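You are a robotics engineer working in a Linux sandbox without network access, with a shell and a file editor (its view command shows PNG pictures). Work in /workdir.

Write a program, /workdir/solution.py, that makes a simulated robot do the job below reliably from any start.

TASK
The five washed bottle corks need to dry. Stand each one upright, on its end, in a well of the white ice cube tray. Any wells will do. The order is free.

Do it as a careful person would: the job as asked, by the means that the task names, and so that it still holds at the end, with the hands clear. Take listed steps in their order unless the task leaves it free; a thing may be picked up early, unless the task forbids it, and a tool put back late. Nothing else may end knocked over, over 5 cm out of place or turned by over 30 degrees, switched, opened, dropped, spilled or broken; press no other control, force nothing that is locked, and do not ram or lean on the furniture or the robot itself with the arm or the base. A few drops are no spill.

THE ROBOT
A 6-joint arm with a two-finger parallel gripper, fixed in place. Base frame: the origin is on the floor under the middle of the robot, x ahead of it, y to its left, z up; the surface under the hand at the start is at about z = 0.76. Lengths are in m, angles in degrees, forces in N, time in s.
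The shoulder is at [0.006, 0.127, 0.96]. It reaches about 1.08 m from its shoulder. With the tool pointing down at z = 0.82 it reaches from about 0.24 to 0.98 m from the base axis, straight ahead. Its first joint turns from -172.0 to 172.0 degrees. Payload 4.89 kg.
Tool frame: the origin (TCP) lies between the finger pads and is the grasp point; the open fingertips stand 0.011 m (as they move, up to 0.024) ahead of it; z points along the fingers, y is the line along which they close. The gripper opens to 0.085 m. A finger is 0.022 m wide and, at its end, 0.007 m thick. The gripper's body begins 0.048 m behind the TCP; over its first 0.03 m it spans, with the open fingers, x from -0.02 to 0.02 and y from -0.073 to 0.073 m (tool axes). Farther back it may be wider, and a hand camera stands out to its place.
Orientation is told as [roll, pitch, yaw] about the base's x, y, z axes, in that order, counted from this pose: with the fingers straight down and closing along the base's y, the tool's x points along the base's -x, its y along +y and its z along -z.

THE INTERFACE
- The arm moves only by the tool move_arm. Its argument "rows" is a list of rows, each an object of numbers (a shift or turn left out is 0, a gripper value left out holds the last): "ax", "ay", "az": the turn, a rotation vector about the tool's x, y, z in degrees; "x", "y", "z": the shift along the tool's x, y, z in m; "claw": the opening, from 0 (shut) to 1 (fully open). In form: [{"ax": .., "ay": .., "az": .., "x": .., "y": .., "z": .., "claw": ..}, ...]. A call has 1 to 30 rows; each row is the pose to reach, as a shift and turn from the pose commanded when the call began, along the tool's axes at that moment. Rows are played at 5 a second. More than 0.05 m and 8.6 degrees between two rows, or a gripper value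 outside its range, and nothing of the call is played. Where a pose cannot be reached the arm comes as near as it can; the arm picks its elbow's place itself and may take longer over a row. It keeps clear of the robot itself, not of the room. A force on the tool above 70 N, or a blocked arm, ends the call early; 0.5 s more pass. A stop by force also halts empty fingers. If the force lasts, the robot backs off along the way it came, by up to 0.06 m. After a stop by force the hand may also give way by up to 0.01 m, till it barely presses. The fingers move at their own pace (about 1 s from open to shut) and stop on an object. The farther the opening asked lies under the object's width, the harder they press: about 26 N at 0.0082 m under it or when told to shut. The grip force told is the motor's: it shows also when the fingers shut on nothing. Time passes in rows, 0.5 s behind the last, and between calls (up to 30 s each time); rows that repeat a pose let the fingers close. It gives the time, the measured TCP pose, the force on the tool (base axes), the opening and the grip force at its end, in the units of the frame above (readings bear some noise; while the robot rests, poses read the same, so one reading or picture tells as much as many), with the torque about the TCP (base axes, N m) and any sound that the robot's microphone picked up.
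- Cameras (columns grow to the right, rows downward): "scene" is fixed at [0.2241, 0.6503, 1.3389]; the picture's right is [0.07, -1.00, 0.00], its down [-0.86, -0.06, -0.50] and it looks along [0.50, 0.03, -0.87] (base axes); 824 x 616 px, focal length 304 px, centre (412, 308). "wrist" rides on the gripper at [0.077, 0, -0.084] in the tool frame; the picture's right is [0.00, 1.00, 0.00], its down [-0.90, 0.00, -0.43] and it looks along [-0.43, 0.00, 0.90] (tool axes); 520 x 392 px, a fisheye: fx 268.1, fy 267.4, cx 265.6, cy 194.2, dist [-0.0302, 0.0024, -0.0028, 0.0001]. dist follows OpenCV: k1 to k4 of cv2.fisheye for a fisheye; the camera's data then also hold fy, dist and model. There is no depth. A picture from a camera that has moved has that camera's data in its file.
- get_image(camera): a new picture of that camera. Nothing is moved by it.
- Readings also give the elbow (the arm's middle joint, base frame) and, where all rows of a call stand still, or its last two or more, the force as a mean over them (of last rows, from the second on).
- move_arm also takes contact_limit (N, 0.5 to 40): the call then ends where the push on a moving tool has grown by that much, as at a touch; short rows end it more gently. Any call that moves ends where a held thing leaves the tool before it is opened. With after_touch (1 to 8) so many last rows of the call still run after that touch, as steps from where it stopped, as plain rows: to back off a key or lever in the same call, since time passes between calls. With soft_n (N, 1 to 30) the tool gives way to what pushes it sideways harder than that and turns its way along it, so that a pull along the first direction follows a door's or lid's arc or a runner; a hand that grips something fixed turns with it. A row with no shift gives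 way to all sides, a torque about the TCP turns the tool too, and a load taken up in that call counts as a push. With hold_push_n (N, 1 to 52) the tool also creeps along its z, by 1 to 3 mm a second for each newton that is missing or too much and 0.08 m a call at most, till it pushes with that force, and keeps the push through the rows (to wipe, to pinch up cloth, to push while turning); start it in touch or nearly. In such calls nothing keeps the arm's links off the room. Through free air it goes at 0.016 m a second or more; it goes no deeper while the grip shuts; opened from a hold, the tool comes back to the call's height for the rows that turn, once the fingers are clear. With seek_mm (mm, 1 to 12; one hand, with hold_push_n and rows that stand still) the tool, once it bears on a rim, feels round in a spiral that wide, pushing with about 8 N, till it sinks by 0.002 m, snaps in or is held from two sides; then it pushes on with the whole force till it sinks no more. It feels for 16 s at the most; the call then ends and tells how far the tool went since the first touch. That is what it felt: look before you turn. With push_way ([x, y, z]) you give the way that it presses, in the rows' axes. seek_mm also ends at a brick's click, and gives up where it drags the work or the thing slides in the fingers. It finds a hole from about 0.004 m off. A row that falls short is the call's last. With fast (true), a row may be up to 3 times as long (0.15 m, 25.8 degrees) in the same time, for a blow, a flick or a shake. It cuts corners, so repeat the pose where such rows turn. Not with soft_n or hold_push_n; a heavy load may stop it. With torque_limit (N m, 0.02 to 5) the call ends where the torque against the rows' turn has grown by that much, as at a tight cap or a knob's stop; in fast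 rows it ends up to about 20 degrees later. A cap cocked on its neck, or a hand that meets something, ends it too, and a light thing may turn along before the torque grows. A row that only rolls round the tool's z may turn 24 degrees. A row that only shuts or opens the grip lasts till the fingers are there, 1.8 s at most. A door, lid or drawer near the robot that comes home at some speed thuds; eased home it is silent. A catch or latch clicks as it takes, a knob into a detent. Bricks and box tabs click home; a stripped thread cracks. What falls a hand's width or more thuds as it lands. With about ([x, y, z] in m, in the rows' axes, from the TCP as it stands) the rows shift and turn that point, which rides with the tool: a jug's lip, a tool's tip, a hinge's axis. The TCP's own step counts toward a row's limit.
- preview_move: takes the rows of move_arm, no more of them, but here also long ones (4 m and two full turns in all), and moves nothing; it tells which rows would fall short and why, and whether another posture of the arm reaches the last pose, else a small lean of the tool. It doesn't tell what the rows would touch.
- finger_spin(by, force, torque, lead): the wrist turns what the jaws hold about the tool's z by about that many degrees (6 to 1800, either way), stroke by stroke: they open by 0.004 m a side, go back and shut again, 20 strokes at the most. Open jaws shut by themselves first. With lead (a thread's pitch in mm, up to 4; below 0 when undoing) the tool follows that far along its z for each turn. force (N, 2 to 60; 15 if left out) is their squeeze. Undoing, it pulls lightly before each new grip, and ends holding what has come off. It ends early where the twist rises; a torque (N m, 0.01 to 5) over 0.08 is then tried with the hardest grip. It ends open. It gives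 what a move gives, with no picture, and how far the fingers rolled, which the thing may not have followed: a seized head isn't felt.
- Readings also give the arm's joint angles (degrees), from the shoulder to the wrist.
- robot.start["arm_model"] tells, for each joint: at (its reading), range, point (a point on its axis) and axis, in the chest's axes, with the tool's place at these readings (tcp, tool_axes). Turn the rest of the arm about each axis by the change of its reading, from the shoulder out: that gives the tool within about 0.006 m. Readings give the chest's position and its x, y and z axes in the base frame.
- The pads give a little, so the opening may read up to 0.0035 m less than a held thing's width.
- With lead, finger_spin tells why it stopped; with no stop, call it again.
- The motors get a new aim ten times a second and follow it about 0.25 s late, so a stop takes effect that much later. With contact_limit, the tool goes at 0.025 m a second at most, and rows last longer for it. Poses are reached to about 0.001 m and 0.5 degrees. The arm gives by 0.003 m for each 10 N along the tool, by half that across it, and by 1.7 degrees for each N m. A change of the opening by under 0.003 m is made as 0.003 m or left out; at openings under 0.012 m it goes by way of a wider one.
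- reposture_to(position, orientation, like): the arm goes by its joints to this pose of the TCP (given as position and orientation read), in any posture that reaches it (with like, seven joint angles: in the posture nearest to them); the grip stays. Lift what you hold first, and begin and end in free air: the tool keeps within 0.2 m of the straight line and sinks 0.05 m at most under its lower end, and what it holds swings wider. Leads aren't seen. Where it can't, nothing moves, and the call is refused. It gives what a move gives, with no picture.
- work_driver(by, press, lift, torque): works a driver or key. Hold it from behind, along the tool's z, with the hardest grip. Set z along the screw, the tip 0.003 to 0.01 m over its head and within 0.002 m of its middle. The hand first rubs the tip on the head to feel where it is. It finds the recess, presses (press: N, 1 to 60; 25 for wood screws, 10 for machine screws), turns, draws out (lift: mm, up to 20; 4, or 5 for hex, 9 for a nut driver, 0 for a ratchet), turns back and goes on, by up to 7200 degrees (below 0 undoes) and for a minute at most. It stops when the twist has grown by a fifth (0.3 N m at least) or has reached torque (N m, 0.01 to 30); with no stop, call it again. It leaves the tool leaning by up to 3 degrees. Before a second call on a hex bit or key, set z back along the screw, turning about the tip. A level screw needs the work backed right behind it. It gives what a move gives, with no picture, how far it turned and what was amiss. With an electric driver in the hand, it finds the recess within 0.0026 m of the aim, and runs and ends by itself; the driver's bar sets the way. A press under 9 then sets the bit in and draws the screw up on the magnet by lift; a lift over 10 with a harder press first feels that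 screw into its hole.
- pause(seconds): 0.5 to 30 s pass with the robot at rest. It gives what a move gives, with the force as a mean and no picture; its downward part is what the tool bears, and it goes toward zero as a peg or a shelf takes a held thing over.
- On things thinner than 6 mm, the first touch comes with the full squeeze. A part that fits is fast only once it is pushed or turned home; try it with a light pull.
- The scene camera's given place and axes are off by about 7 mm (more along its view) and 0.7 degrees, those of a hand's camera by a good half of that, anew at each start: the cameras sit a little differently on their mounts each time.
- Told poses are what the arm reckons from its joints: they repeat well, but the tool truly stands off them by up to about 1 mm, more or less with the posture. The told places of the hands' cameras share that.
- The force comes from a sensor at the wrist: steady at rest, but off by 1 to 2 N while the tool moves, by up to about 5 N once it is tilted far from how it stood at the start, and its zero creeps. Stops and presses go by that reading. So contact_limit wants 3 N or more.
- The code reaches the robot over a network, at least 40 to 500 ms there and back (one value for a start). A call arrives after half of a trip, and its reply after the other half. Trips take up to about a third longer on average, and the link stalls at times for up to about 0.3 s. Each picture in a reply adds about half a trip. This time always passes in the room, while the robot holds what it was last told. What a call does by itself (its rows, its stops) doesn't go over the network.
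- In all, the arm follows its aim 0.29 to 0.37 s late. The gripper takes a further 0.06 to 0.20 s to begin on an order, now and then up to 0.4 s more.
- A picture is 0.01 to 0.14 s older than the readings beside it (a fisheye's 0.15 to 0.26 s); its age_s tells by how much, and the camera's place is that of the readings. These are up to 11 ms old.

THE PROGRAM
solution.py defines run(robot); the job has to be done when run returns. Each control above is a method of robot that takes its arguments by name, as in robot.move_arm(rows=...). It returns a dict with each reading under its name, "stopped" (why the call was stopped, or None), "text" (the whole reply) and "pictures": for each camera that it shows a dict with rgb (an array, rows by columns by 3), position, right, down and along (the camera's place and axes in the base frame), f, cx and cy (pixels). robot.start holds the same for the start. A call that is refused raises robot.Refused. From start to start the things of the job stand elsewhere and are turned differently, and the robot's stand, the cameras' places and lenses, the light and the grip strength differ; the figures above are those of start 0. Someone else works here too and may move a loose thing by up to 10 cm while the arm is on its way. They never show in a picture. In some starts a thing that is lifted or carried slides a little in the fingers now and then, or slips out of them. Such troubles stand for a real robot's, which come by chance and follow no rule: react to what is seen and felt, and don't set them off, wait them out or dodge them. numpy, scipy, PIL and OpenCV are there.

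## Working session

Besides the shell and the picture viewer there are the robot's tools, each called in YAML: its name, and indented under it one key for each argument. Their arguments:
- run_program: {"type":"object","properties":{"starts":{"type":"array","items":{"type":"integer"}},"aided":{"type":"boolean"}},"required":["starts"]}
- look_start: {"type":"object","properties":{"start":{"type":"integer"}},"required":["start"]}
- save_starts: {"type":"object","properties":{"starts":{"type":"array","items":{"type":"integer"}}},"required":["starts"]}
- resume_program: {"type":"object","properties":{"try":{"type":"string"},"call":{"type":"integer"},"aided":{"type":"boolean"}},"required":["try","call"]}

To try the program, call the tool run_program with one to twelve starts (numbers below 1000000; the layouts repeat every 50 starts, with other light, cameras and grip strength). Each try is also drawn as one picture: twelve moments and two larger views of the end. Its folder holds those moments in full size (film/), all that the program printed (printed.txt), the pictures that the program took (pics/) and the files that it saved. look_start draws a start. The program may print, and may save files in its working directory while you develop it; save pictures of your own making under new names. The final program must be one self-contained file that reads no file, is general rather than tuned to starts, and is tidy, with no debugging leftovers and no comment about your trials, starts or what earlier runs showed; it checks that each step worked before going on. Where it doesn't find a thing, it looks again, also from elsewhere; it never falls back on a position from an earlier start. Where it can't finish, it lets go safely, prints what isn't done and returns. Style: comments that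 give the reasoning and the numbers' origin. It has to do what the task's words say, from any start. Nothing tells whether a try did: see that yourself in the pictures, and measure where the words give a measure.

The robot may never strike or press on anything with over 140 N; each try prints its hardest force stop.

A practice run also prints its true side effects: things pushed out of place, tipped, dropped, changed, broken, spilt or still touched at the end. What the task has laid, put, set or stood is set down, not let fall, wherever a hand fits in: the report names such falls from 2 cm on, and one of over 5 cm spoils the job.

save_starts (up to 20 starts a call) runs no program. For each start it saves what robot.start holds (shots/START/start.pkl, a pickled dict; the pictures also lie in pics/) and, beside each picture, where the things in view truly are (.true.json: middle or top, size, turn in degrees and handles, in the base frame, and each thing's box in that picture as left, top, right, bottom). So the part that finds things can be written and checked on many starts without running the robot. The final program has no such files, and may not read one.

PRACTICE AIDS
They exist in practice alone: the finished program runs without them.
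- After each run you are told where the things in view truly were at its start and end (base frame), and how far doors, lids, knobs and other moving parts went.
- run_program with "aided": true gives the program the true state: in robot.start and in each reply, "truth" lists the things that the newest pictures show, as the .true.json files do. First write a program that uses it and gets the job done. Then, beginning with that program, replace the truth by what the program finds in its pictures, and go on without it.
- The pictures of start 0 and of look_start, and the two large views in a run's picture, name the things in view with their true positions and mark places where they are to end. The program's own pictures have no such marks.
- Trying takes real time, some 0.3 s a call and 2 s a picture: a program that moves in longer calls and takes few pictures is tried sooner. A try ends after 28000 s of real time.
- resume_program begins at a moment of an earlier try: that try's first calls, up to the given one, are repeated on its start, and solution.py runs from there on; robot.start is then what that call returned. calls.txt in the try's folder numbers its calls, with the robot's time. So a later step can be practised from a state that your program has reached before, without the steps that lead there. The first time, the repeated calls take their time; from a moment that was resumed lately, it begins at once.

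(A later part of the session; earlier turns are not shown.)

View /workdir/my/a.png

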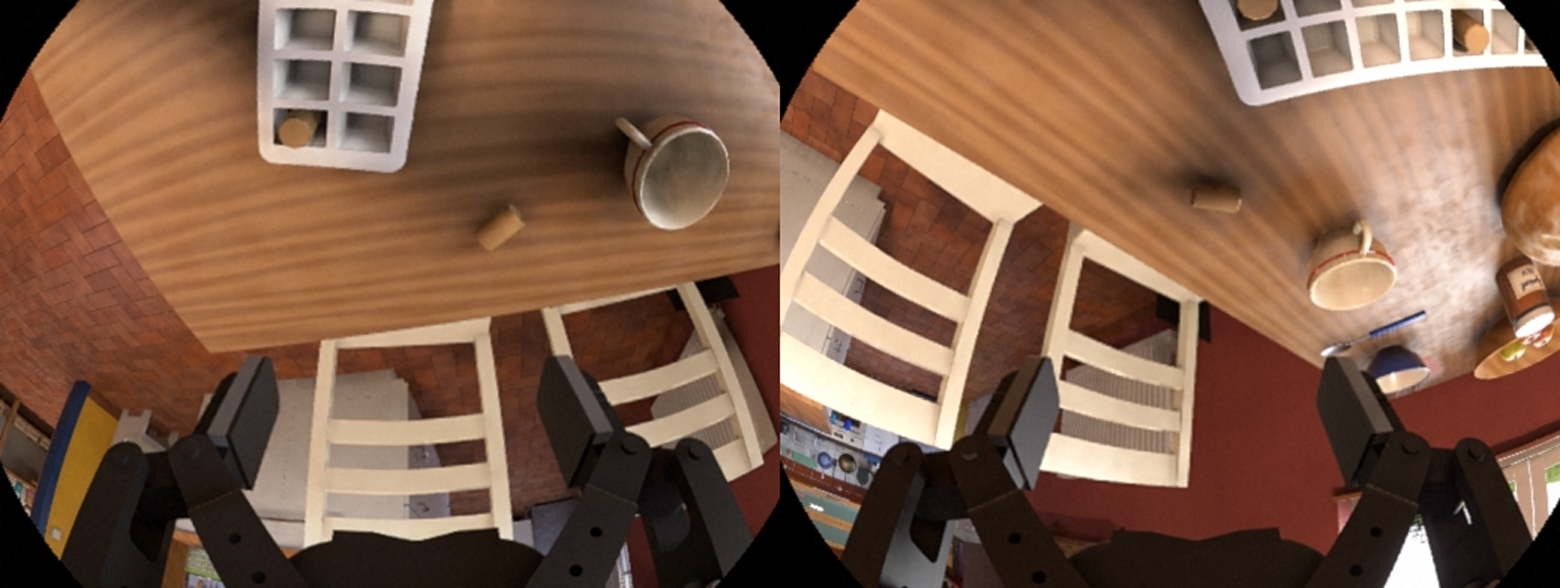

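```bash
cd /workdir && wc -l main.py && sed -n 1,470p main.py
```

```text
918 main.py
"""Stand five bottle corks upright in the wells of an ice cube tray.

The tray's grid of wells serves as a target to calibrate the hand camera.  Corks are found by
matching the outline of a cylinder to the edges in the pictures, since their colour is too near
that of wood.  Each is taken by its top centimetre, so that the fingers stay above the tray's rim,
and is lowered until it is felt to stand on the floor of a well.

Lengths are in metres; the hand's angles are in degrees, those of the image geometry in radians.
"""
from collections import namedtuple

import cv2
import numpy as np
from scipy.ndimage import maximum_filter
from scipy.optimize import least_squares
from scipy.spatial.transform import Rotation

# ---- The things, by their measured sizes ----------------------------------------------------------
UP = np.array([0.0, 0.0, 1.0])
TABLE = 0.76
CORKS = 5
CORK_R, CORK_H = 0.0109, 0.040
RIM, WELL_FLOOR = TABLE + 0.032, TABLE + 0.004
TRAY_HALF = np.array([0.135, 0.0525])
WELL_HALF = np.array([0.0141, 0.0187])  # of a well's mouth, along and across the tray
WELLS = np.array([(0.0351 * i, 0.0222 * j) for i in range(-3, 4) for j in (-1, 1)])

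# ---- The hand -------------------------------------------------------------------------------------
J1_AXIS = np.array([0.06, 0.0])  # where the first joint's axis stands, from the arm model
FINGER_TIP, FINGER_HALF, FINGER_THICK = 0.024, 0.011, 0.007  # tips: ahead of the TCP when near shut
WIDE, APPROACH, RELEASE = 0.085, 0.040, 0.033  # openings: to look, round a cork, to let go
GRIP_DEPTH = 0.0105  # a cork stands 12 mm proud of the rim; this leaves the fingers 1.5 mm above it
CARRY = TABLE + 0.062  # foot of a carried cork: clear of standing ones even if it slides by 1 cm
LOOK_HEIGHT = 0.99  # TCP height for searching: above tableware and chair backs

# How well an outline has to match (1 is perfect).  Corks reach 0.65 to 0.9, wood grain about 0.4.
HINT, MATCH = 0.48, 0.55
BROWNER = 0.13  # in log(red / blue): a cork exceeds the typical well by 0.2 or more, an empty well by under 0.1

Pose = namedtuple("Pose", "point yaw lean")  # the TCP; a lean above 0 puts the camera on top
Hold = namedtuple("Hold", "offset lean")  # a cork's middle in the tool frame; the lean that stands it up
Cork = namedtuple("Cork", "middle axis freedom score")
# What can vary in a cork's pose: x, y, z and its axis sideways and up.
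STANDING, LYING, ANYHOW = np.array([[1, 1, 0, 0, 0], [1, 1, 0, 1, 0], [1, 1, 1, 1, 1]])


class Setback(Exception):
    """A step did not work out; the job goes on from a fresh look."""


def unit(v):
    return v / (np.linalg.norm(v, axis=-1, keepdims=True) + 1e-12)


def wrap(angle, period=360):
    return (angle + period / 2) % period - period / 2


def apart(a, b):
    """Distance seen from above."""
    return np.linalg.norm(a[..., :2] - b[..., :2], axis=-1)


def at_height(point, z):
    return np.array([point[0], point[1], z])


def climb(score, start, spread, count=300, rounds=6):
    """Maximise a score by trying random points in a shrinking box round the best one so far."""
    rng = np.random.default_rng(0)
    best = np.array(start, float)
    for box in np.outer(0.55 ** np.arange(rounds), spread):
        tries = np.vstack([best, best + box * rng.uniform(-1, 1, (count, len(best)))])
        best = tries[score(tries).argmax()]
    return best


# ---- Pictures -------------------------------------------------------------------------------------
def sample(image, px):
    """Bilinear look-up of any array of pixels (cv2.remap wants them as a picture of limited size)."""
    flat = px.reshape(-1, 2).astype(np.float32)
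    padded = np.pad(flat, ((0, 1024 - len(flat) % 1024), (0, 0))).reshape(-1, 1024, 2)
    values = cv2.remap(image, padded, None, cv2.INTER_LINEAR).reshape((-1,) + image.shape[2:])
    return values[:len(flat)].reshape(px.shape[:-1] + image.shape[2:])


class View:
    """A picture with its camera.  The mount corrects the told camera: a shift and a turn in its axes."""

    def __init__(self, picture, mount=np.zeros(6)):
        self.picture = picture
        self.fisheye = picture.get("model") == "fisheye"
        self.focal = np.array([picture["f"], picture.get("fy", picture["f"])])
        self.centre = np.array([picture["cx"], picture["cy"]])
        self.remount(mount)
        # In logarithms, edges and tints are the same in light and in shade.
        red, green, self.blue = np.log(np.moveaxis(picture["rgb"], 2, 0).astype(np.float32) + 10)
        light = cv2.GaussianBlur((red + green + self.blue) / 3, (0, 0), 0.8)
        tints = cv2.GaussianBlur(np.dstack([red - green, green - self.blue]), (0, 0), 1.2)
        self.warmth = tints.sum(2)
        self.unburnt = cv2.dilate((picture["rgb"].min(2) < 243).astype(np.float32), np.ones((3, 3)))
        # Edge directions as doubled angles, of length 1 where the slope is well over the grain's.
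        gy, gx = np.gradient(np.dstack([light, 2 * tints]), axis=(0, 1))
        xx, xy, yy = (gx * gx).sum(2), (gx * gy).sum(2), (gy * gy).sum(2)
        self.edges = np.dstack([xx - yy, 2 * xy]) / (xx + yy + 0.02 ** 2)[..., None]
        # White stands out from wood most in blue, which is also the last colour to burn out.
        self.slope = np.dstack(np.gradient(cv2.GaussianBlur(self.blue, (0, 0), 0.8))[::-1])

    def remount(self, mount):
        told = np.array([self.picture[k] for k in ("right", "down", "along")])
        self.mount = mount
        self.origin = np.array(self.picture["position"]) + mount[:3] @ told
        self.axes = Rotation.from_rotvec(mount[3:]).as_matrix() @ told

    def _distortion(self, angle):
        return np.polyval([*self.picture["dist"][::-1], 1], np.minimum(angle * angle, 2))

    def project(self, points):
        q = (points - self.origin) @ self.axes.T
        if self.fisheye:
            r = np.hypot(q[..., 0], q[..., 1]) + 1e-9
            angle = np.arctan2(r, q[..., 2])
            scale = angle * self._distortion(angle) / r
        else:
            scale = 1 / np.maximum(q[..., 2], 1e-3)
        return self.centre + self.focal * q[..., :2] * scale[..., None]

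    def on_plane(self, px, z):
        """Where the pixels' rays meet the level z."""
        q = (px - self.centre) / self.focal
        ray = np.concatenate([q, np.ones_like(q[..., :1])], -1)
        if self.fisheye:
            angle = r = np.linalg.norm(q, axis=-1, keepdims=True) + 1e-9
            for _ in range(4):
                angle = r / self._distortion(angle)
            ray = np.concatenate([q / r * np.sin(angle), np.cos(angle)], -1) @ self.axes
        else:
            ray = ray @ self.axes
        return self.origin + ray * (z - self.origin[2]) / np.minimum(ray[..., 2:], -1e-3)

    def seen_at(self, points, z):
        """Where the lines of sight to the points cross the level z."""
        return self.origin + (points - self.origin) * (z - self.origin[2]) / (points[..., 2:] - self.origin[2])

    def shows(self, points):
        """Whether the points are well inside the picture and, in the hand camera's, above the fingers."""
        col, row = np.moveaxis(self.project(points), -1, 0)
        rows, cols = self.blue.shape
        if self.fisheye:
            return (row > 15) & (row < self.centre[1] + 20) & (abs(col - self.centre[0]) < 0.37 * cols)
        return (row > 5) & (row < rows - 5) & (col > 5) & (col < cols - 5)

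    def trace(self, points, tangents):
        """The pixels of points on a curve, and the curve's normals in the picture."""
        px = self.project(points)
        along = unit(self.project(points + 1e-3 * tangents) - px)
        return px, np.stack([along[..., 1], -along[..., 0]], -1)


# ---- Seeing the tray ------------------------------------------------------------------------------
def rectangle(centre, half, counts, sense):
    """Points with tangents round a rectangle, short of its rounded corners."""
    along_x, along_y = (np.linspace(-1, 1, 2 * n + 1)[1::2] * (h - 0.003) for n, h in zip(counts, half))
    rows = [(t, s * half[1], s * sense, 0) for s in (-1, 1) for t in along_x]
    rows += [(s * half[0], t, 0, -s * sense) for s in (-1, 1) for t in along_y]
    return np.array(rows) + [*centre, 0, 0]


# All edges of the rim, each running with the white on its left.
RIM_EDGES = np.vstack([rectangle(well, WELL_HALF, (3, 4), 1) for well in WELLS]
                      + [rectangle((0, 0), TRAY_HALF, (18, 5), -1)])
# How far the hand camera may sit off its told place and axes, and how far once it is calibrated.
LOOSE_MOUNT = np.array([0.005, 0.005, 0.008, 0.01, 0.01, 0.01])
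KNOWN_MOUNT = LOOSE_MOUNT / 100


class Tray(namedtuple("Tray", "x y turn")):
    @property
    def middle(self):
        return np.array([self.x, self.y, RIM])

    @property
    def axes(self):
        c, s = np.cos(self.turn), np.sin(self.turn)
        return np.array([[c, s, 0], [-s, c, 0]])

    def place(self, local, z):
        return np.array([self.x, self.y, z]) + local @ self.axes

    def local(self, points):
        return (points - self.middle) @ self.axes.T

    def covers(self, points, margin=0.0):
        return (abs(self.local(points)) < TRAY_HALF + margin).all(-1)

    def outline(self):
        return self.place(RIM_EDGES[:, :2], RIM), RIM_EDGES[:, 2:] @ self.axes


def search_tray(view, centre, half, cell):
    """The best match (score, tray) of the rim's pattern within half of centre, on a plan of the view."""
    margin = int(0.15 / cell)
    steps = cell * np.arange(-int(half / cell) - margin, int(half / cell) + margin + 1)
    xs, ys = np.meshgrid(centre[0] + steps, centre[1] + steps)
    plan = sample(view.blue, view.project(np.dstack([xs, ys, np.full_like(xs, RIM)])))
    slope = np.dstack(np.gradient(cv2.GaussianBlur(plan, (0, 0), 0.8))[::-1])
    slope /= np.sqrt((slope ** 2).sum(2, keepdims=True) + 0.03 ** 2)
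    matches = []
    for turn in np.radians(np.arange(0, 180, 3)):
        points, tangents = Tray(0, 0, turn).outline()
        cells = np.rint(points[:, :2] / cell).astype(int) + margin
        pattern = np.zeros((2 * margin + 1, 2 * margin + 1, 2), np.float32)
        np.add.at(pattern, (cells[:, 1], cells[:, 0]), np.c_[-tangents[:, 1], tangents[:, 0]] / len(points))
        _, score, _, (i, j) = cv2.minMaxLoc(cv2.matchTemplate(slope, pattern, cv2.TM_CCORR))
        matches.append((score, Tray(xs[0, i + margin], ys[j + margin, 0], turn)))
    return max(matches)


def rim_edges(view, tray, reach):
    """Which of the rim's points have an edge within reach pixels; these edges' pixels and normals."""
    px, normals = view.trace(*tray.outline())
    offsets = np.arange(-reach, reach + 0.01, 0.25)
    slope = (sample(view.slope, px[:, None] + offsets[:, None] * normals[:, None]) * normals[:, None]).sum(-1)
    at, peak = offsets[slope.argmax(1)], slope.max(1)
    weight = np.clip(slope - 0.6 * peak[:, None], 0, None) * (abs(offsets - at[:, None]) < 2)
    shift = (weight * offsets).sum(1) / (weight.sum(1) + 1e-9)
    found = (peak > 0.015) & (abs(at) < reach)
    return found, (px + shift[:, None] * normals)[found], normals[found]


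def adjust(views, edges, tray, looseness):
    """Fit the tray, and the mount that the views have in common, to the edges found in them."""
    mount = views[0].mount

    def misfit(x):
        points, _ = Tray(*x[:3]).outline()
        parts = [(x[3:9] - mount) / looseness, x[9:]]  # x[9]: how far white blooms into the dark
        for view, (found, px, normals) in zip(views, edges):
            view.remount(x[3:9])
            parts.append(((view.project(points[found]) - px) * normals).sum(1) - x[9])
        return np.concatenate(parts)

    x = least_squares(misfit, np.r_[tray, mount, 0], loss="soft_l1", f_scale=0.5, x_scale=[0.001] * 9 + [1]).x
    for view in views:
        view.remount(x[3:9])
    return Tray(*x[:3])


def lock_tray(view, tray, looseness):
    """Draw a roughly placed tray onto its edges."""
    for reach in (6, 4, 2.5, 2.5):
        tray = adjust([view], [rim_edges(view, tray, reach)], tray, looseness)
    return tray


def tray_score(view, tray):
    """How well the rim matches the view, leaving out what is hidden or burnt out to white."""
    points, tangents = tray.outline()
    px, normals = view.trace(points, tangents)
    slope = sample(view.slope, px)
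    match = (slope * normals).sum(1) / np.sqrt((slope ** 2).sum(1) + 0.015 ** 2)
    telling = view.shows(points) & (sample(view.unburnt, px) > 0.5)
    return match[telling].sum() / max(telling.sum(), len(points) / 3)


# ---- Seeing corks ---------------------------------------------------------------------------------
# A cylinder's outline, by angle from the side facing the eye and by height: the near end's whole
# circle (16 points), the visible arc of the far end (6) and both flanks (8).
_ANGLE = np.r_[np.arange(16) * np.pi / 8, np.linspace(-1.1, 1.1, 6), np.repeat([-np.pi / 2, np.pi / 2], 4)]
_HEIGHT = np.r_[np.full(16, 0.5), np.full(6, -0.5), np.tile([-0.35, -0.12, 0.12, 0.35], 2)]
CORK_POINTS = np.c_[CORK_R * np.cos(_ANGLE), CORK_R * np.sin(_ANGLE), CORK_H * _HEIGHT]
_ON_END = abs(_HEIGHT) == 0.5
CORK_TANGENTS = np.where(_ON_END[:, None], np.c_[-np.sin(_ANGLE), np.cos(_ANGLE), 0 * _ANGLE], UP)


def cork_score(view, middle, axis, tray=None):
    """How well corks in these poses match the view; with a tray, by what its rim leaves visible."""
    sight = view.origin - middle
    axis = axis * np.where((sight * axis).sum(-1, keepdims=True) < 0, -1, 1)
    side = unit(np.cross(axis, sight))
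    frame = np.stack([np.cross(side, axis), side, axis], -2)
    points = middle[..., None, :] + CORK_POINTS @ frame
    px, n = view.trace(points, CORK_TANGENTS @ frame)
    # 1 where an edge runs along the outline, -1 across it, 0 where there is none.
    edge = sample(view.edges, px)
    support = edge[..., 0] * (n[..., 0] ** 2 - n[..., 1] ** 2) + edge[..., 1] * 2 * n[..., 0] * n[..., 1]
    # A lying cork's flanks weigh as much as its ends, so that parallel grain adds up to nothing.
    weight = np.where(_ON_END, 1, 22 / 8 - 14 / 8 * axis[..., 2:] ** 2)
    least = 0.7 * weight.sum(-1)  # a mere scrap of outline proves little
    weight = weight * sample(view.unburnt, px)
    if tray is not None:
        well = WELLS[np.linalg.norm(tray.local(middle)[..., None, :] - WELLS, axis=-1).argmin(-1)][..., None, :]
        above = points[..., 2] > RIM
        visible = above | (abs(tray.local(view.seen_at(points, RIM)) - well) < WELL_HALF).all(-1)
        in_wall = ~above & (abs(tray.local(points) - well) > WELL_HALF + 0.002).any(-1)
        support, weight, least = np.where(in_wall, -1, support), np.where(in_wall, 1, weight * visible), 0.75 * least
    return (support * weight).sum(-1) / np.maximum(weight.sum(-1), least)


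def refit(views, cork, reach, swing=0.2, tray=None, count=300):
    """The pose near a cork's that matches all the views best; its score is that of the worst view."""
    sideways = unit(np.cross(cork.axis, UP + [1e-6, 0, 0]))
    swings = np.array([sideways, np.cross(sideways, cork.axis)])

    def scores(x):
        return [cork_score(view, x[..., :3], unit(cork.axis + x[..., 3:] @ swings), tray) for view in views]

    x = climb(lambda x: sum(scores(x)), np.r_[cork.middle, 0, 0], cork.freedom * ([reach] * 3 + [swing] * 2), count)
    return Cork(x[:3], unit(cork.axis + x[3:] @ swings), cork.freedom, min(scores(x)))


def search_corks(view, tray, freedom):
    """All that look like standing, or lying, corks on the table beside the tray; the best first."""
    if freedom is STANDING:
        z, axes = TABLE + CORK_H / 2, [UP]
    else:
        z, axes = TABLE + CORK_R, [np.array([np.cos(a), np.sin(a), 0]) for a in np.arange(12) * np.pi / 12]
    rows, cols = view.blue.shape
    points = view.on_plane(np.stack(np.meshgrid(np.arange(0.0, cols, 2), np.arange(0.0, rows, 2)), -1), z)
    radius = apart(points, J1_AXIS)
    wanted = view.shows(points) & (radius > 0.22) & (radius < 1.15)
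    wanted &= ~tray.covers(points, 0.005) & ~tray.covers(view.seen_at(points, RIM))
    scores = np.zeros((len(axes),) + wanted.shape)
    for score, axis in zip(scores, axes):
        score[wanted] = cork_score(view, points[wanted], axis)
    top = scores.max(0)
    found = []
    for i, j in np.argwhere((top == maximum_filter(top, 7)) & (top > 0.7 * HINT)):
        pixel = np.linalg.norm(points[i, j] - view.origin) / view.focal[0]
        found.append(refit([view], Cork(points[i, j], axes[scores[:, i, j].argmax()], freedom, 0), 2 * pixel, count=25))
    return distinct([cork for cork in found if cork.score > HINT])


def top_of(cork):
    return cork.middle + np.copysign(CORK_H / 2, cork.axis[2]) * cork.axis


def distinct(corks):
    """Of poses too near each other to be different corks, the best matching; the best first."""
    kept = []
    for cork in sorted(corks, key=lambda cork: -cork.score):
        if all(apart(cork.middle, other.middle) > 2 * CORK_R for other in kept):
            kept.append(cork)
    return kept


def warmth_of_wells(view, tray):
    """How brown each well looks, and how brown an empty one may: most wells are always empty."""
    mouths = WELLS[:, None] + WELL_HALF * np.mgrid[-0.9:0.9:11j, -0.9:0.9:13j].reshape(2, -1).T
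    warmth = np.percentile(sample(view.warmth, view.project(tray.place(mouths, RIM))), 92, axis=1)
    return warmth, np.sort(warmth)[len(WELLS) // 2]


def warmth_of_cork(view, middle, axis):
    line = middle[..., None, :] + np.linspace(-0.4, 0.4, 7)[:, None] * CORK_H * axis[..., None, :]
    return np.sort(sample(view.warmth, view.project(line)))[..., -3]


def standing_in_well(views, tray, well):
    """The best match of an upright cork in the well; the well's floor leaves it 3 mm of play."""
    return refit(views, Cork(tray.place(WELLS[well], WELL_FLOOR + CORK_H / 2), UP, STANDING, 0), 0.002, tray=tray)


def anyhow_at_well(views, tray, well):
    """The best match of a cork that leans in the well or rests on the rim round it; None if there is none."""
    rng = np.random.default_rng(0)
    middles = tray.place(WELLS[well], RIM + 0.006) + rng.uniform(-1, 1, (100000, 3)) * [0.022, 0.022, 0.015]
    axes = unit(rng.normal(size=middles.shape) + UP)
    # A well's mouth has much the outline of a lying cork, but not its colour.
    brown = np.all([warmth_of_cork(view, middles, axes) > warmth_of_wells(view, tray)[1] + BROWNER for view in views], 0)
    middles, axes = middles[brown], axes[brown]
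    best = np.argsort(-sum(cork_score(view, middles, axes, tray) for view in views))[:20]
    corks = distinct([refit(views, Cork(middles[i], axes[i], ANYHOW, 0), 0.002, tray=tray) for i in best])
    return corks[0] if corks and corks[0].score > MATCH else None


# ---- The arm --------------------------------------------------------------------------------------
def bearing(point):
    return np.degrees(np.arctan2(point[1] - J1_AXIS[1], point[0] - J1_AXIS[0]))


def heading(angle):
    return np.array([np.cos(np.radians(angle)), np.sin(np.radians(angle)), 0.0])


def tool_axes(yaw, lean):
    """The tool's axes as columns.  The fingers always close along a level line."""
    ahead, left = heading(yaw), heading(yaw + 90)
    c, s = np.cos(np.radians(lean)), np.sin(np.radians(lean))
    return np.array([s * UP - c * ahead, left, -s * ahead - c * UP]).T


def raised(pose, by):
    return pose._replace(point=pose.point + by * UP)


def posture(pose):
    """The span from shoulder to wrist, and the last joint's angle; the lengths are the arm model's."""
    axes = tool_axes(pose.yaw, pose.lean)
    wrist = pose.point - 0.242 * axes[:, 2] - [*J1_AXIS, 0.96]
    first = np.arctan2(wrist[1], wrist[0]) - np.arcsin(min(1, 0.134 / np.hypot(wrist[0], wrist[1])))
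    hinge = heading(np.degrees(first) + 90)
    link = unit(np.cross(axes[:, 2], hinge))
    span = np.linalg.norm(wrist - 0.134 * hinge - 0.1 * link)
    return span, np.degrees(np.arctan2(link @ axes[:, 1], -link @ axes[:, 0]))


def reachable(pose):
    """With some room left: the arm is straight at a span of 0.817, the last joint ends at 175."""
    span, roll = posture(pose)
    return 0.25 < span < 0.806 and abs(roll) < 168


def within_reach(pose):
    """The pose, drawn towards the robot if the arm is too short for it."""
    while posture(pose)[0] > 0.81 and apart(pose.point, J1_AXIS) > 0.4:
        pose = pose._replace(point=pose.point - 0.001 * heading(bearing(pose.point)))
    return pose


def look_pose(spot, yaw, height):
    """The fingers point at the spot from that height; at a far one they lean out."""
    lean = -np.clip(130 * (apart(spot, J1_AXIS) - 0.8), 0, 35) * np.cos(np.radians(yaw - bearing(spot)))
    along = tool_axes(yaw, lean)[:, 2]
    pose = within_reach(Pose(spot + along * (height - spot[2]) / along[2], yaw, lean))
    roll = posture(pose)[1]
    return pose._replace(yaw=yaw + roll - np.clip(roll, -165, 165))


class Arm:
    def __init__(self, robot):
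        self.robot, self.reading = robot, robot.start
        self.opening = WIDE  # as last ordered

    @property
    def axes(self):
        return Rotation.from_euler("xyz", self.reading["orientation"], degrees=True).as_matrix() @ np.diag([-1, 1, -1])

    @property
    def pose(self):
        _, pitch, yaw = self.reading["orientation"]
        return Pose(np.array(self.reading["position"]), yaw, pitch)

    @property
    def holding(self):
        """Shut on something as thick as a cork (22 to 23 mm, less what the pads give)."""
        return self.opening == 0 and 0.018 < self.reading["gripper_width"] < 0.025

    def _path(self, goal, step):
        """Poses along the straight way to the goal, easing in and out."""
        start = self.pose
        # Of the two ways round, turn the one that keeps the last joint within its range.
        turn = wrap(goal.yaw - start.yaw)
        allowed = wrap(bearing(goal.point) - bearing(start.point)) - posture(goal)[1] + posture(start)[1]
        turn += 360 * round((allowed - turn) / 360)
        line = np.linspace([*start.point, start.yaw, start.lean], [*goal.point, start.yaw + turn, goal.lean], 61)
        line[:, :3] = [within_reach(Pose(q[:3], *q[3:])).point for q in line]
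        change = np.diff(line, axis=0)
        rows = np.maximum(np.linalg.norm(change[:, :3], axis=1) / step, np.linalg.norm(change[:, 3:], axis=1) / 8)
        rows = np.r_[0, np.cumsum(rows + 1e-9)]
        # Easing peaks at 1.5 times the mean pace.  Two more rows let the arm settle for a sharp picture.
        t = np.r_[np.linspace(0, 1, int(1.5 * rows[-1]) + 2)[1:], 1, 1]
        path = np.array([np.interp(t * t * (3 - 2 * t) * rows[-1], rows, column) for column in line.T]).T
        return [(q[:3], tool_axes(*q[3:])) for q in path]

    def move(self, goal, step=0.04, feel=False):
        """Go straight to the goal.  With feel, creep, stop at a touch and tell whether there was one."""
        path = self._path(goal, 0.004 if feel else step)
        options = {"contact_limit": 3} if feel else {}
        point, axes, held = self.pose.point, self.axes, self.holding
```

```bash
cd /workdir && sed -n 470,930p main.py
```

```text
        point, axes, held = self.pose.point, self.axes, self.holding
        while path:
            part, path = path[:30], path[30:]
            steps = [np.r_[axes.T @ (p - point), Rotation.from_matrix(axes.T @ a).as_rotvec(degrees=True)] for p, a in part]
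            rows = [dict(zip(("x", "y", "z", "ax", "ay", "az"), s.tolist()), claw=self.opening / WIDE) for s in steps]
            self.reading = self.robot.move_arm(rows=rows, **options)
            point, axes = part[-1]
            if held and not self.holding:
                raise Setback("the cork slipped out of the fingers")
            if self.reading["stopped"]:
                if feel:
                    return True
                raise Setback(f"the arm was stopped: {self.reading['stopped']}")
            if not path and np.linalg.norm(self.pose.point - point) > 0.008:
                raise Setback("the arm fell short of its goal")
        return False

    def travel(self, goal, opening):
        """Go up, across and down, with the fingertips at least 0.9 high: over anything on a table."""
        height = max(self.pose.point[2], goal.point[2], 0.925)
        if apart(self.pose.point, goal.point) < 0.05 and abs(wrap(goal.yaw - self.pose.yaw)) < 20:
            height = 0
        if self.pose.point[2] < height - 0.01:
            self.move(raised(self.pose, height - self.pose.point[2]))
        self.opening = opening
        if goal.point[2] < height - 0.01:
            self.move(raised(goal, height - goal.point[2]))
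        self.move(goal)

    def grip(self, opening):
        self.opening = opening
        self.reading = self.robot.move_arm(rows=[{"claw": opening / WIDE}] * 2)


# ---- Choosing grips and wells ---------------------------------------------------------------------
Grip = namedtuple("Grip", "hold yaw tilt")  # tilt: of the cork, towards the yaw
Place = namedtuple("Place", "cost foot yaw well")  # well is None for a place on the table


def hold_for(lean, tilt, depth):
    """The hold from a grip with that lean, reaching that far below the top of a cork with that tilt."""
    # A leaning finger gets most pad onto a standing cork with its lower corner on the cork's axis.
    standing = np.cos(np.radians(tilt))
    shift = np.clip(lean / 40, -1, 1) * standing
    depth -= FINGER_HALF * abs(np.sin(np.radians(lean))) * (1 - abs(shift)) * standing
    axis = UP @ tool_axes(0, lean - tilt)
    return Hold(np.array([-FINGER_HALF * shift, 0, FINGER_TIP]) - (CORK_H / 2 - depth) * axis, lean - tilt)


def pose_for(hold, middle, yaw, tilt=0):
    """The hand's pose that has the held cork's middle there."""
    return Pose(middle - tool_axes(yaw, hold.lean + tilt) @ hold.offset, yaw, hold.lean + tilt)


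def standing_pose(hold, foot, yaw):
    return pose_for(hold, foot + CORK_H / 2 * UP, yaw)


def possible_grips(cork):
    """Yields (cost, hold, tilt, yaws).  A shallow grip is a last resort, for where the tray is in the way."""
    if abs(cork.axis[2]) > np.cos(np.radians(8)):
        for lean in (0, 15, 25, 35, 45):  # leaning gains reach
            for cost, depth in ((0, GRIP_DEPTH), (2, 0.006)):
                yield cost, hold_for(lean, 0, depth), 0, range(0, 360, 10)
        return
    # A fallen cork is turned up by the hand, which can lean from -40 to 50 and stay off the table.
    for axis in (cork.axis, -cork.axis):
        yaw, tilt = np.degrees([np.arctan2(axis[1], axis[0]), np.arccos(axis[2])])
        for yaw, tilt in ((yaw, tilt), (yaw + 180, -tilt)):
            for lean in range(-40, 51, 10):
                if -41 < lean - tilt < 51:
                    for depth in (0.016, 0.013, 0.010, 0.008, 0.006):
                        yield 0.02 / depth, hold_for(lean, tilt, depth), tilt, [yaw]


def block(x, y, z):
    """Points through a box, a centimetre apart at most."""
    sides = [np.linspace(low, high, int((high - low) / 0.01) + 2) for low, high in (x, y, z)]
    return np.stack(np.meshgrid(*sides), -1).reshape(-1, 3)


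FINGER = block((-FINGER_HALF, FINGER_HALF), (0, FINGER_THICK), (-0.014, FINGER_TIP))
BODY = np.vstack([block((-0.02, 0.02), (-0.06, 0.06), (-0.05, -0.02)),  # with the fingers' links
                  block((-0.04, 0.04), (-0.04, 0.04), (-0.10, -0.09)),
                  block((0.06, 0.095), (-0.015, 0.015), (-0.10, -0.07))])  # the camera


def clearance(pose, opening, tray, corks):
    """The least room between the hand and the table, the tray and these corks."""
    finger = FINGER + [0, opening / 2, 0]
    points = pose.point + np.vstack([finger, finger * [1, -1, 1], BODY]) @ tool_axes(pose.yaw, pose.lean).T
    if points[:, 2].min() < TABLE + 0.001:
        return 0
    points = points[points[:, 2] < TABLE + 0.08]
    room = [np.linalg.norm(np.maximum(abs(tray.local(points[points[:, 2] < RIM + 0.001])) - TRAY_HALF, 0), axis=1)]
    for cork in corks:
        away = points - cork.middle
        along = np.clip(away @ cork.axis, -CORK_H / 2, CORK_H / 2)
        room.append(np.linalg.norm(away - np.outer(along, cork.axis), axis=1) - CORK_R)
    return np.concatenate(room).min(initial=1)


def strain(pose, opening, tray, corks):
    """The cost of working in a pose: for little room and for leaning; infinite where it can't be done."""
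    if not (reachable(pose) and reachable(raised(pose, 0.07))):
        return np.inf
    room = clearance(pose, opening, tray, corks)
    if room < 0.002:
        return np.inf
    # A leaning wrist comes low, so it should be on the robot's side, where the way is known to be free.
    astray = max(0, abs(wrap(pose.yaw + 180 * (pose.lean > 0) - bearing(pose.point))) - 50)
    return 4 * max(0, 1 - room / 0.008) ** 2 + abs(pose.lean) / 15 * (1 + astray / 60)


# ---- The job --------------------------------------------------------------------------------------
class Job:
    def __init__(self, robot):
        self.robot, self.arm = robot, Arm(robot)
        self.mount = np.zeros(6)
        self.tray = None
        self.filled = set()  # wells with an upright cork
        self.barred = set()  # wells that something else is in, or over
        self.others = []  # corks seen round the one being taken
        self.leads = []  # spots where a cork is thought to be
        self.vacated = []  # spots of table that a cork was taken from
        self.hold = None
        self.unsure = False  # whether the tray needs a look
        self.setbacks = 0

    # -- Looking
    def picture(self, camera="wrist"):
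        picture = self.robot.get_image(camera=camera)["pictures"][camera]
        return View(picture, self.mount) if camera == "wrist" else View(picture)

    def look(self, spot, yaw, height=LOOK_HEIGHT):
        self.arm.travel(look_pose(spot, yaw, height), WIDE)
        return self.picture()

    @property
    def variation(self):
        """A turn that differs after each setback, so that glare or a hidden side doesn't recur."""
        return wrap(37 * self.setbacks, 60)

    def sweep(self, centre):
        """Spots that cover the arm's reach round a centre, the nearest first."""
        spots = [at_height(J1_AXIS + r * heading(bearing(centre) + a)[:2], TABLE + CORK_H / 2)
                 for r in (0.36, 0.56, 0.76, 0.96) for a in np.degrees(np.arange(-4, 5) * 0.28 / r) if abs(a) < 75]
        return sorted((s for s in spots if apart(s, centre) < 0.75), key=lambda s: apart(s, centre))

    # -- The tray
    def find_tray(self):
        """Look from above where the scene camera has the tray, then all over, and calibrate on it."""
        _, guess = search_tray(self.picture("scene"), (0.3, 0), 0.8, 0.004)
        for spot in [guess.middle] + self.sweep(self.arm.pose.point):
            score, tray = search_tray(self.look(spot, bearing(spot) + self.variation), spot, 0.25, 0.003)
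            if score > 0.22 and self.calibrate(tray):
                return
        raise Setback("the tray was not found")

    def calibrate(self, tray):
        """Views from four sides agree on the tray's place only with the camera's true mount."""
        views, edges, alone = [], [], []
        for turn, height in ((90, 0.95), (0, 0.9), (-90, 0.9), (-160, 0.92)):
            view = self.look(tray.middle, bearing(tray.middle) + turn + self.variation / 2, height)
            matches = []
            for ahead in (-0.012, 0, 0.012):  # an error along the view scales the pattern
                view.remount(np.array([0, 0, ahead, 0, 0, 0]))
                matches.append((*search_tray(view, tray.middle, 0.06, 0.002), view.mount))
            _, found, mount = max(matches, key=lambda match: match[0])
            view.remount(mount)
            tray = lock_tray(view, found._replace(turn=tray.turn + wrap(found.turn - tray.turn, np.pi)), LOOSE_MOUNT)
            alone.append(tray_score(view, tray))
            if alone[-1] < 0.28:
                return False
            views.append(view)
            edges.append(rim_edges(view, tray, 2.5))
        views[0].remount(np.zeros(6))
        tray = adjust(views, edges, tray, LOOSE_MOUNT)
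        if any(tray_score(view, tray) < 0.85 * score for view, score in zip(views, alone)):
            raise Setback("the views of the tray disagree")
        self.tray, self.mount = tray, views[0].mount
        return True

    def track_tray(self, view):
        """Update the tray's place, also if it has been moved; whether it was seen."""
        _, found = search_tray(view, self.tray.middle, 0.13, 0.003)
        found = found._replace(turn=self.tray.turn + wrap(found.turn - self.tray.turn, np.pi))
        stayed, moved = (lock_tray(view, tray, KNOWN_MOUNT) for tray in (self.tray, found))
        # With an end hidden, the pattern matches about as well a well further on: don't jump for that.
        tray = moved if tray_score(view, moved) > tray_score(view, stayed) + 0.08 else stayed
        if tray_score(view, tray) < 0.28:
            return False
        self.tray = tray
        return True

    def check_tray(self):
        """See which wells hold an upright cork.  Gives the views, and any corks in or on the tray that aren't."""
        for _ in range(3):
            before = self.tray
            across = bearing(before.middle) + wrap(np.degrees(before.turn) + 90 - bearing(before.middle), 180)
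            views = [self.look(before.middle + 0.02 * heading(yaw), yaw, 0.93) for yaw in (across - 25, across + 25)]
            if not self.track_tray(views[1]):
                self.find_tray()
            elif apart(before.middle, self.tray.middle) < 0.02 and tray_score(views[0], self.tray) > 0.28:
                break
        else:
            raise Setback("the tray was not seen well")
        warm = np.any([warmth > usual + BROWNER for warmth, usual in (warmth_of_wells(v, self.tray) for v in views)], 0)
        filled, amiss = {}, []
        for well in np.flatnonzero(warm):
            upright = standing_in_well(views, self.tray, well)
            other = None if upright.score > MATCH + 0.15 else anyhow_at_well(views, self.tray, well)
            # With three more ways to fit, another pose has to match clearly better to be believed.
            if other and other.score > upright.score + 0.15 and np.linalg.norm(top_of(other) - top_of(upright)) > 0.008:
                amiss.append(other)
            elif upright.score > MATCH - 0.15:
                filled[well] = upright
        amiss = [cork for cork in distinct(amiss) if all(apart(cork.middle, c.middle) > 0.02 for c in filled.values())]
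        self.filled, self.barred, self.unsure = set(filled), set(np.flatnonzero(warm)), bool(amiss)
        return views, amiss

    def in_wells(self):
        return [Cork(self.tray.place(WELLS[well], WELL_FLOOR + CORK_H / 2), UP, STANDING, 1) for well in self.filled]

    # -- Finding corks
    def inspect(self, spot):
        """Two views of a spot, and the corks on which both agree; what is higher or lower shifts between them."""
        views = [self.look(spot, bearing(spot) + turn + self.variation) for turn in (-30, 30)]
        if views[1].shows(self.tray.middle):
            self.track_tray(views[1])
        seen = distinct(search_corks(views[1], self.tray, STANDING) + search_corks(views[1], self.tray, LYING))
        corks = [refit(views, cork, 0.002, count=60) for cork in seen]
        corks = distinct([cork for cork in corks if cork.score > (MATCH if cork.freedom is STANDING else MATCH + 0.08)])
        # A good match in the newer view alone is out of the other's sight, or has just been moved there.
        doubtful = [cork for cork in seen if cork.freedom is STANDING and cork.score > MATCH + 0.1]
        self.leads = [lead for lead in self.leads if apart(lead, spot) > 0.08]
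        return views, corks, doubtful

    def find_cork(self):
        """The views of the next cork on the table and those corks, it first; None if none is to be found."""
        def scene_hints():
            return [cork.middle for cork in search_corks(self.picture("scene"), self.tray, STANDING)[:6]]

        sources, queue, visited = [scene_hints, lambda: self.sweep(self.tray.middle)], [], []
        while self.leads or queue or sources:
            if not self.leads and not queue:
                queue = sources.pop(0)()
                continue
            spot = (self.leads or queue).pop(0)
            if sum(apart(spot, old) < 0.04 for old in visited) >= 2 or apart(spot, J1_AXIS) < 0.26:
                continue
            visited.append(spot)
            views, corks, doubtful = self.inspect(spot)
            corks.sort(key=lambda cork: apart(cork.middle, spot))
            for cork in corks + doubtful:
                if all(apart(cork.middle, lead) > 0.03 for lead in self.leads):
                    self.leads.append(cork.middle)
            # Only a cork in the middle of the views has all its surroundings in sight.
            if corks and apart(corks[0].middle, spot) < 0.07:
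                return views, corks
        return None

    # -- Planning
    def best_place(self, hold, wells, spots=()):
        """The cheapest way to stand a held cork in one of the wells, else on one of the spots of table."""
        corks = self.in_wells() + self.others
        places = [Place(np.inf, None, 0, None)]
        for well in wells:
            foot = self.tray.place(WELLS[well], WELL_FLOOR)
            crowding = sum(apart(foot, cork.middle) < 0.05 for cork in corks)
            for skew in range(0, 360, 15):
                # Fingers that close along the tray centre the cork the way in which a well is narrowest.
                yaw = np.degrees(self.tray.turn) + 90 + skew
                pose = standing_pose(hold, foot, yaw)
                cost = abs(wrap(skew, 180)) / 90 + 0.3 * crowding + abs(posture(pose)[1]) / 1000
                if cost < min(place.cost for place in places):
                    places.append(Place(cost + strain(pose, RELEASE, self.tray, corks), foot, yaw, well))
        for spot in spots:
            if not self.tray.covers(spot, 0.02) and all(apart(spot, cork.middle) > 0.04 for cork in corks):
                foot = at_height(spot, TABLE)
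                for yaw in range(0, 360, 15):
                    cost = 5 + 3 * apart(spot, self.arm.pose.point)
                    places.append(Place(cost + strain(standing_pose(hold, foot, yaw), RELEASE, self.tray, corks), foot, yaw, None))
        return min(places, key=lambda place: place.cost)

    def free_wells(self):
        """The nearest to the robot first."""
        wells = set(range(len(WELLS))) - self.filled - self.barred
        return sorted(wells, key=lambda well: apart(self.tray.place(WELLS[well], RIM), J1_AXIS))

    def best_grip(self, cork):
        """The grip that is easiest both to take and to set down."""
        corks = self.in_wells() + self.others
        spots = [] if cork.freedom is STANDING else self.vacated + [cork.middle]
        rng = np.random.default_rng(self.setbacks)
        best_cost, best = np.inf, None
        for cost, hold, tilt, yaws in possible_grips(cork):
            poses = [pose_for(hold, cork.middle, yaw, tilt) for yaw in yaws]
            costs = cost + np.array([strain(pose, APPROACH, self.tray, corks) for pose in poses])
            if costs.min() >= best_cost:
                continue
            place = self.best_place(hold, self.free_wells(), spots)
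            if place.cost == np.inf:
                continue
            # Turning little on the way keeps the carry short; after setbacks, other sides get a chance.
            roll = posture(standing_pose(hold, place.foot, place.yaw))[1]
            costs += [place.cost + abs(posture(pose)[1] - roll) / 360 for pose in poses]
            costs += 0.2 * min(self.setbacks, 3) * rng.random(len(poses))
            if costs.min() < best_cost:
                best_cost, best = costs.min(), Grip(hold, yaws[costs.argmin()], tilt)
        if best is None:
            raise Setback("the hand cannot get at a cork")
        return best

    # -- Handling
    def pick(self, cork, views):
        hold, yaw, tilt = self.best_grip(cork)
        tray = self.tray if cork.freedom is ANYHOW else None
        # Two looks on the way down sharpen the aim, and show whether the cork is still there.
        for height in (0.07, 0.025):
            self.arm.travel(raised(pose_for(hold, cork.middle, yaw, tilt), height), APPROACH)
            views = views + [self.picture()]
            cork = refit(views[-3:], cork, 0.002, swing=0.05, tray=tray)
            if cork_score(views[-1], cork.middle, cork.axis, tray) < MATCH - 0.1:
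                raise Setback("a cork is not where it was")
        if self.arm.move(pose_for(hold, cork.middle, yaw, tilt), feel=True):
            raise Setback("the fingers touched something beside a cork")
        self.arm.grip(0)
        if not self.arm.holding:
            raise Setback("the fingers did not close on a cork")
        self.hold = hold
        if cork.freedom is not ANYHOW:
            self.vacated.insert(0, cork.middle)
        self.arm.move(pose_for(hold, at_height(cork.middle, CARRY + CORK_H / 2), yaw, tilt), step=0.02)
        self.leads = [lead for lead in self.leads if apart(lead, cork.middle) > 0.02]

    def see_hold(self, view):
        """Update how the cork sits in the fingers, in case it has slid or swung."""
        point, axes = self.arm.pose.point, self.arm.axes
        frame = np.array([np.cross(axes[:, 1], UP), axes[:, 1], UP])
        expected = point + axes @ self.hold.offset

        def score(x):
            # One view hardly tells a shift along its line of sight; a cork slides down more than sideways.
            axis = np.sin(x[..., 3:]) * frame[0] + np.cos(x[..., 3:]) * UP
            return cork_score(view, expected + x[..., :3] @ frame, axis) - 25 * abs(x[..., 0]) - 0.5 * abs(x[..., 3])

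        x = climb(score, np.zeros(4), [0.004, 0.001, 0.008, 0.2], count=1500)
        if score(x) > max(0.4, score(x * [0, 1, 0, 0]) + 0.1):
            self.hold = Hold(self.hold.offset + (x[0] * frame[0] + x[2] * UP) @ axes, self.hold.lean - np.degrees(x[3]))

    def lower(self, foot, yaw):
        """Lower the held cork until it touches; whether it then stands at the foot's height."""
        self.arm.move(standing_pose(self.hold, at_height(foot, TABLE + 0.05), yaw), step=0.02)
        touched = self.arm.move(standing_pose(self.hold, foot - 0.006 * UP, yaw), feel=True)
        # It may have slid a little since the last look; a rim would stop it 28 mm early.
        return touched and self.arm.pose.point[2] < standing_pose(self.hold, foot, yaw).point[2] + 0.01

    def let_go(self):
        self.arm.grip(max(RELEASE, min(WIDE, self.arm.reading["gripper_width"] + 0.01)))
        self.arm.move(raised(self.arm.pose, 0.07), step=0.02)

    def deliver(self, spots):
        """Carry the held cork to a well, or to one of the spots if its hold doesn't suit a well, and stand it there."""
        place = None
        for _ in range(6):
            place = place or self.best_place(self.hold, self.free_wells(), spots)
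            if place.cost == np.inf:
                break
            _, foot, yaw, well = place
            self.arm.move(standing_pose(self.hold, at_height(foot, CARRY), yaw))
            view, lean = self.picture(), self.hold.lean
            self.see_hold(view)
            if well is not None:
                if not self.track_tray(view):
                    break
                foot = self.tray.place(WELLS[well], WELL_FLOOR)
            if apart(foot, place.foot) > 0.006 or abs(self.hold.lean - lean) > 5:
                place = None
            elif self.lower(foot, yaw):
                self.let_go()
                return self.verify(foot, well)
            else:
                self.arm.move(standing_pose(self.hold, at_height(foot, CARRY), yaw), step=0.02)
                self.barred.add(well)
                place = None
        raise Setback("no well would take the cork")

    def verify(self, foot, well):
        if well is None:
            self.leads.insert(0, foot + CORK_H / 2 * UP)
            return
        self.filled.add(well)
        if standing_in_well([self.picture()], self.tray, well).score < MATCH + 0.05:
            self.unsure = True

    def back_off(self):
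        """After a setback: stand a held cork back on the table, open and rise."""
        if self.arm.opening == 0:
            self.leads.insert(0, at_height(self.arm.pose.point + FINGER_TIP * self.arm.axes[:, 2], TABLE + CORK_H / 2))
            self.unsure |= self.tray.covers(self.leads[0], 0.1)
        if self.arm.holding:
            place = self.best_place(self.hold, [], self.vacated)
            foot, yaw = (place.foot, place.yaw) if place.cost < np.inf else (at_height(self.leads[0], TABLE), self.arm.pose.yaw)
            self.leads[0], self.unsure = foot + CORK_H / 2 * UP, True
            self.arm.move(standing_pose(self.hold, at_height(foot, CARRY), yaw))
            self.lower(foot, yaw)
        self.let_go()

    def step(self):
        """Deal with one cork; False once there is nothing left that can be done."""
        if self.tray is None:
            self.find_tray()
        found, checked = None, self.unsure or len(self.filled) >= CORKS
        if checked:
            views, amiss = self.check_tray()
            if len(self.filled) >= CORKS:
                return False
            found = amiss and (views, amiss)
        found = found or self.find_cork()
        if not found:
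            self.unsure = True
            return not checked
        views, (cork, *self.others) = found
        self.pick(cork, views)
        self.deliver([] if cork.freedom is STANDING else self.vacated)
        return True

    def run(self):
        tidy = True
        for _ in range(30):
            try:
                if not tidy:
                    self.back_off()
                    tidy = True
                if self.setbacks > 12 or not self.step():
                    break
            except (Setback, self.robot.Refused) as setback:
                print(f"Setback: {setback}.")
                self.setbacks += 1
                tidy = False
        if len(self.filled) >= CORKS:
            print("All five corks stand upright in wells of the tray.")
        else:
            print(f"Not done: only {len(self.filled)} of the {CORKS} corks stand in wells of the tray.")


def run(robot):
    Job(robot).run()
```

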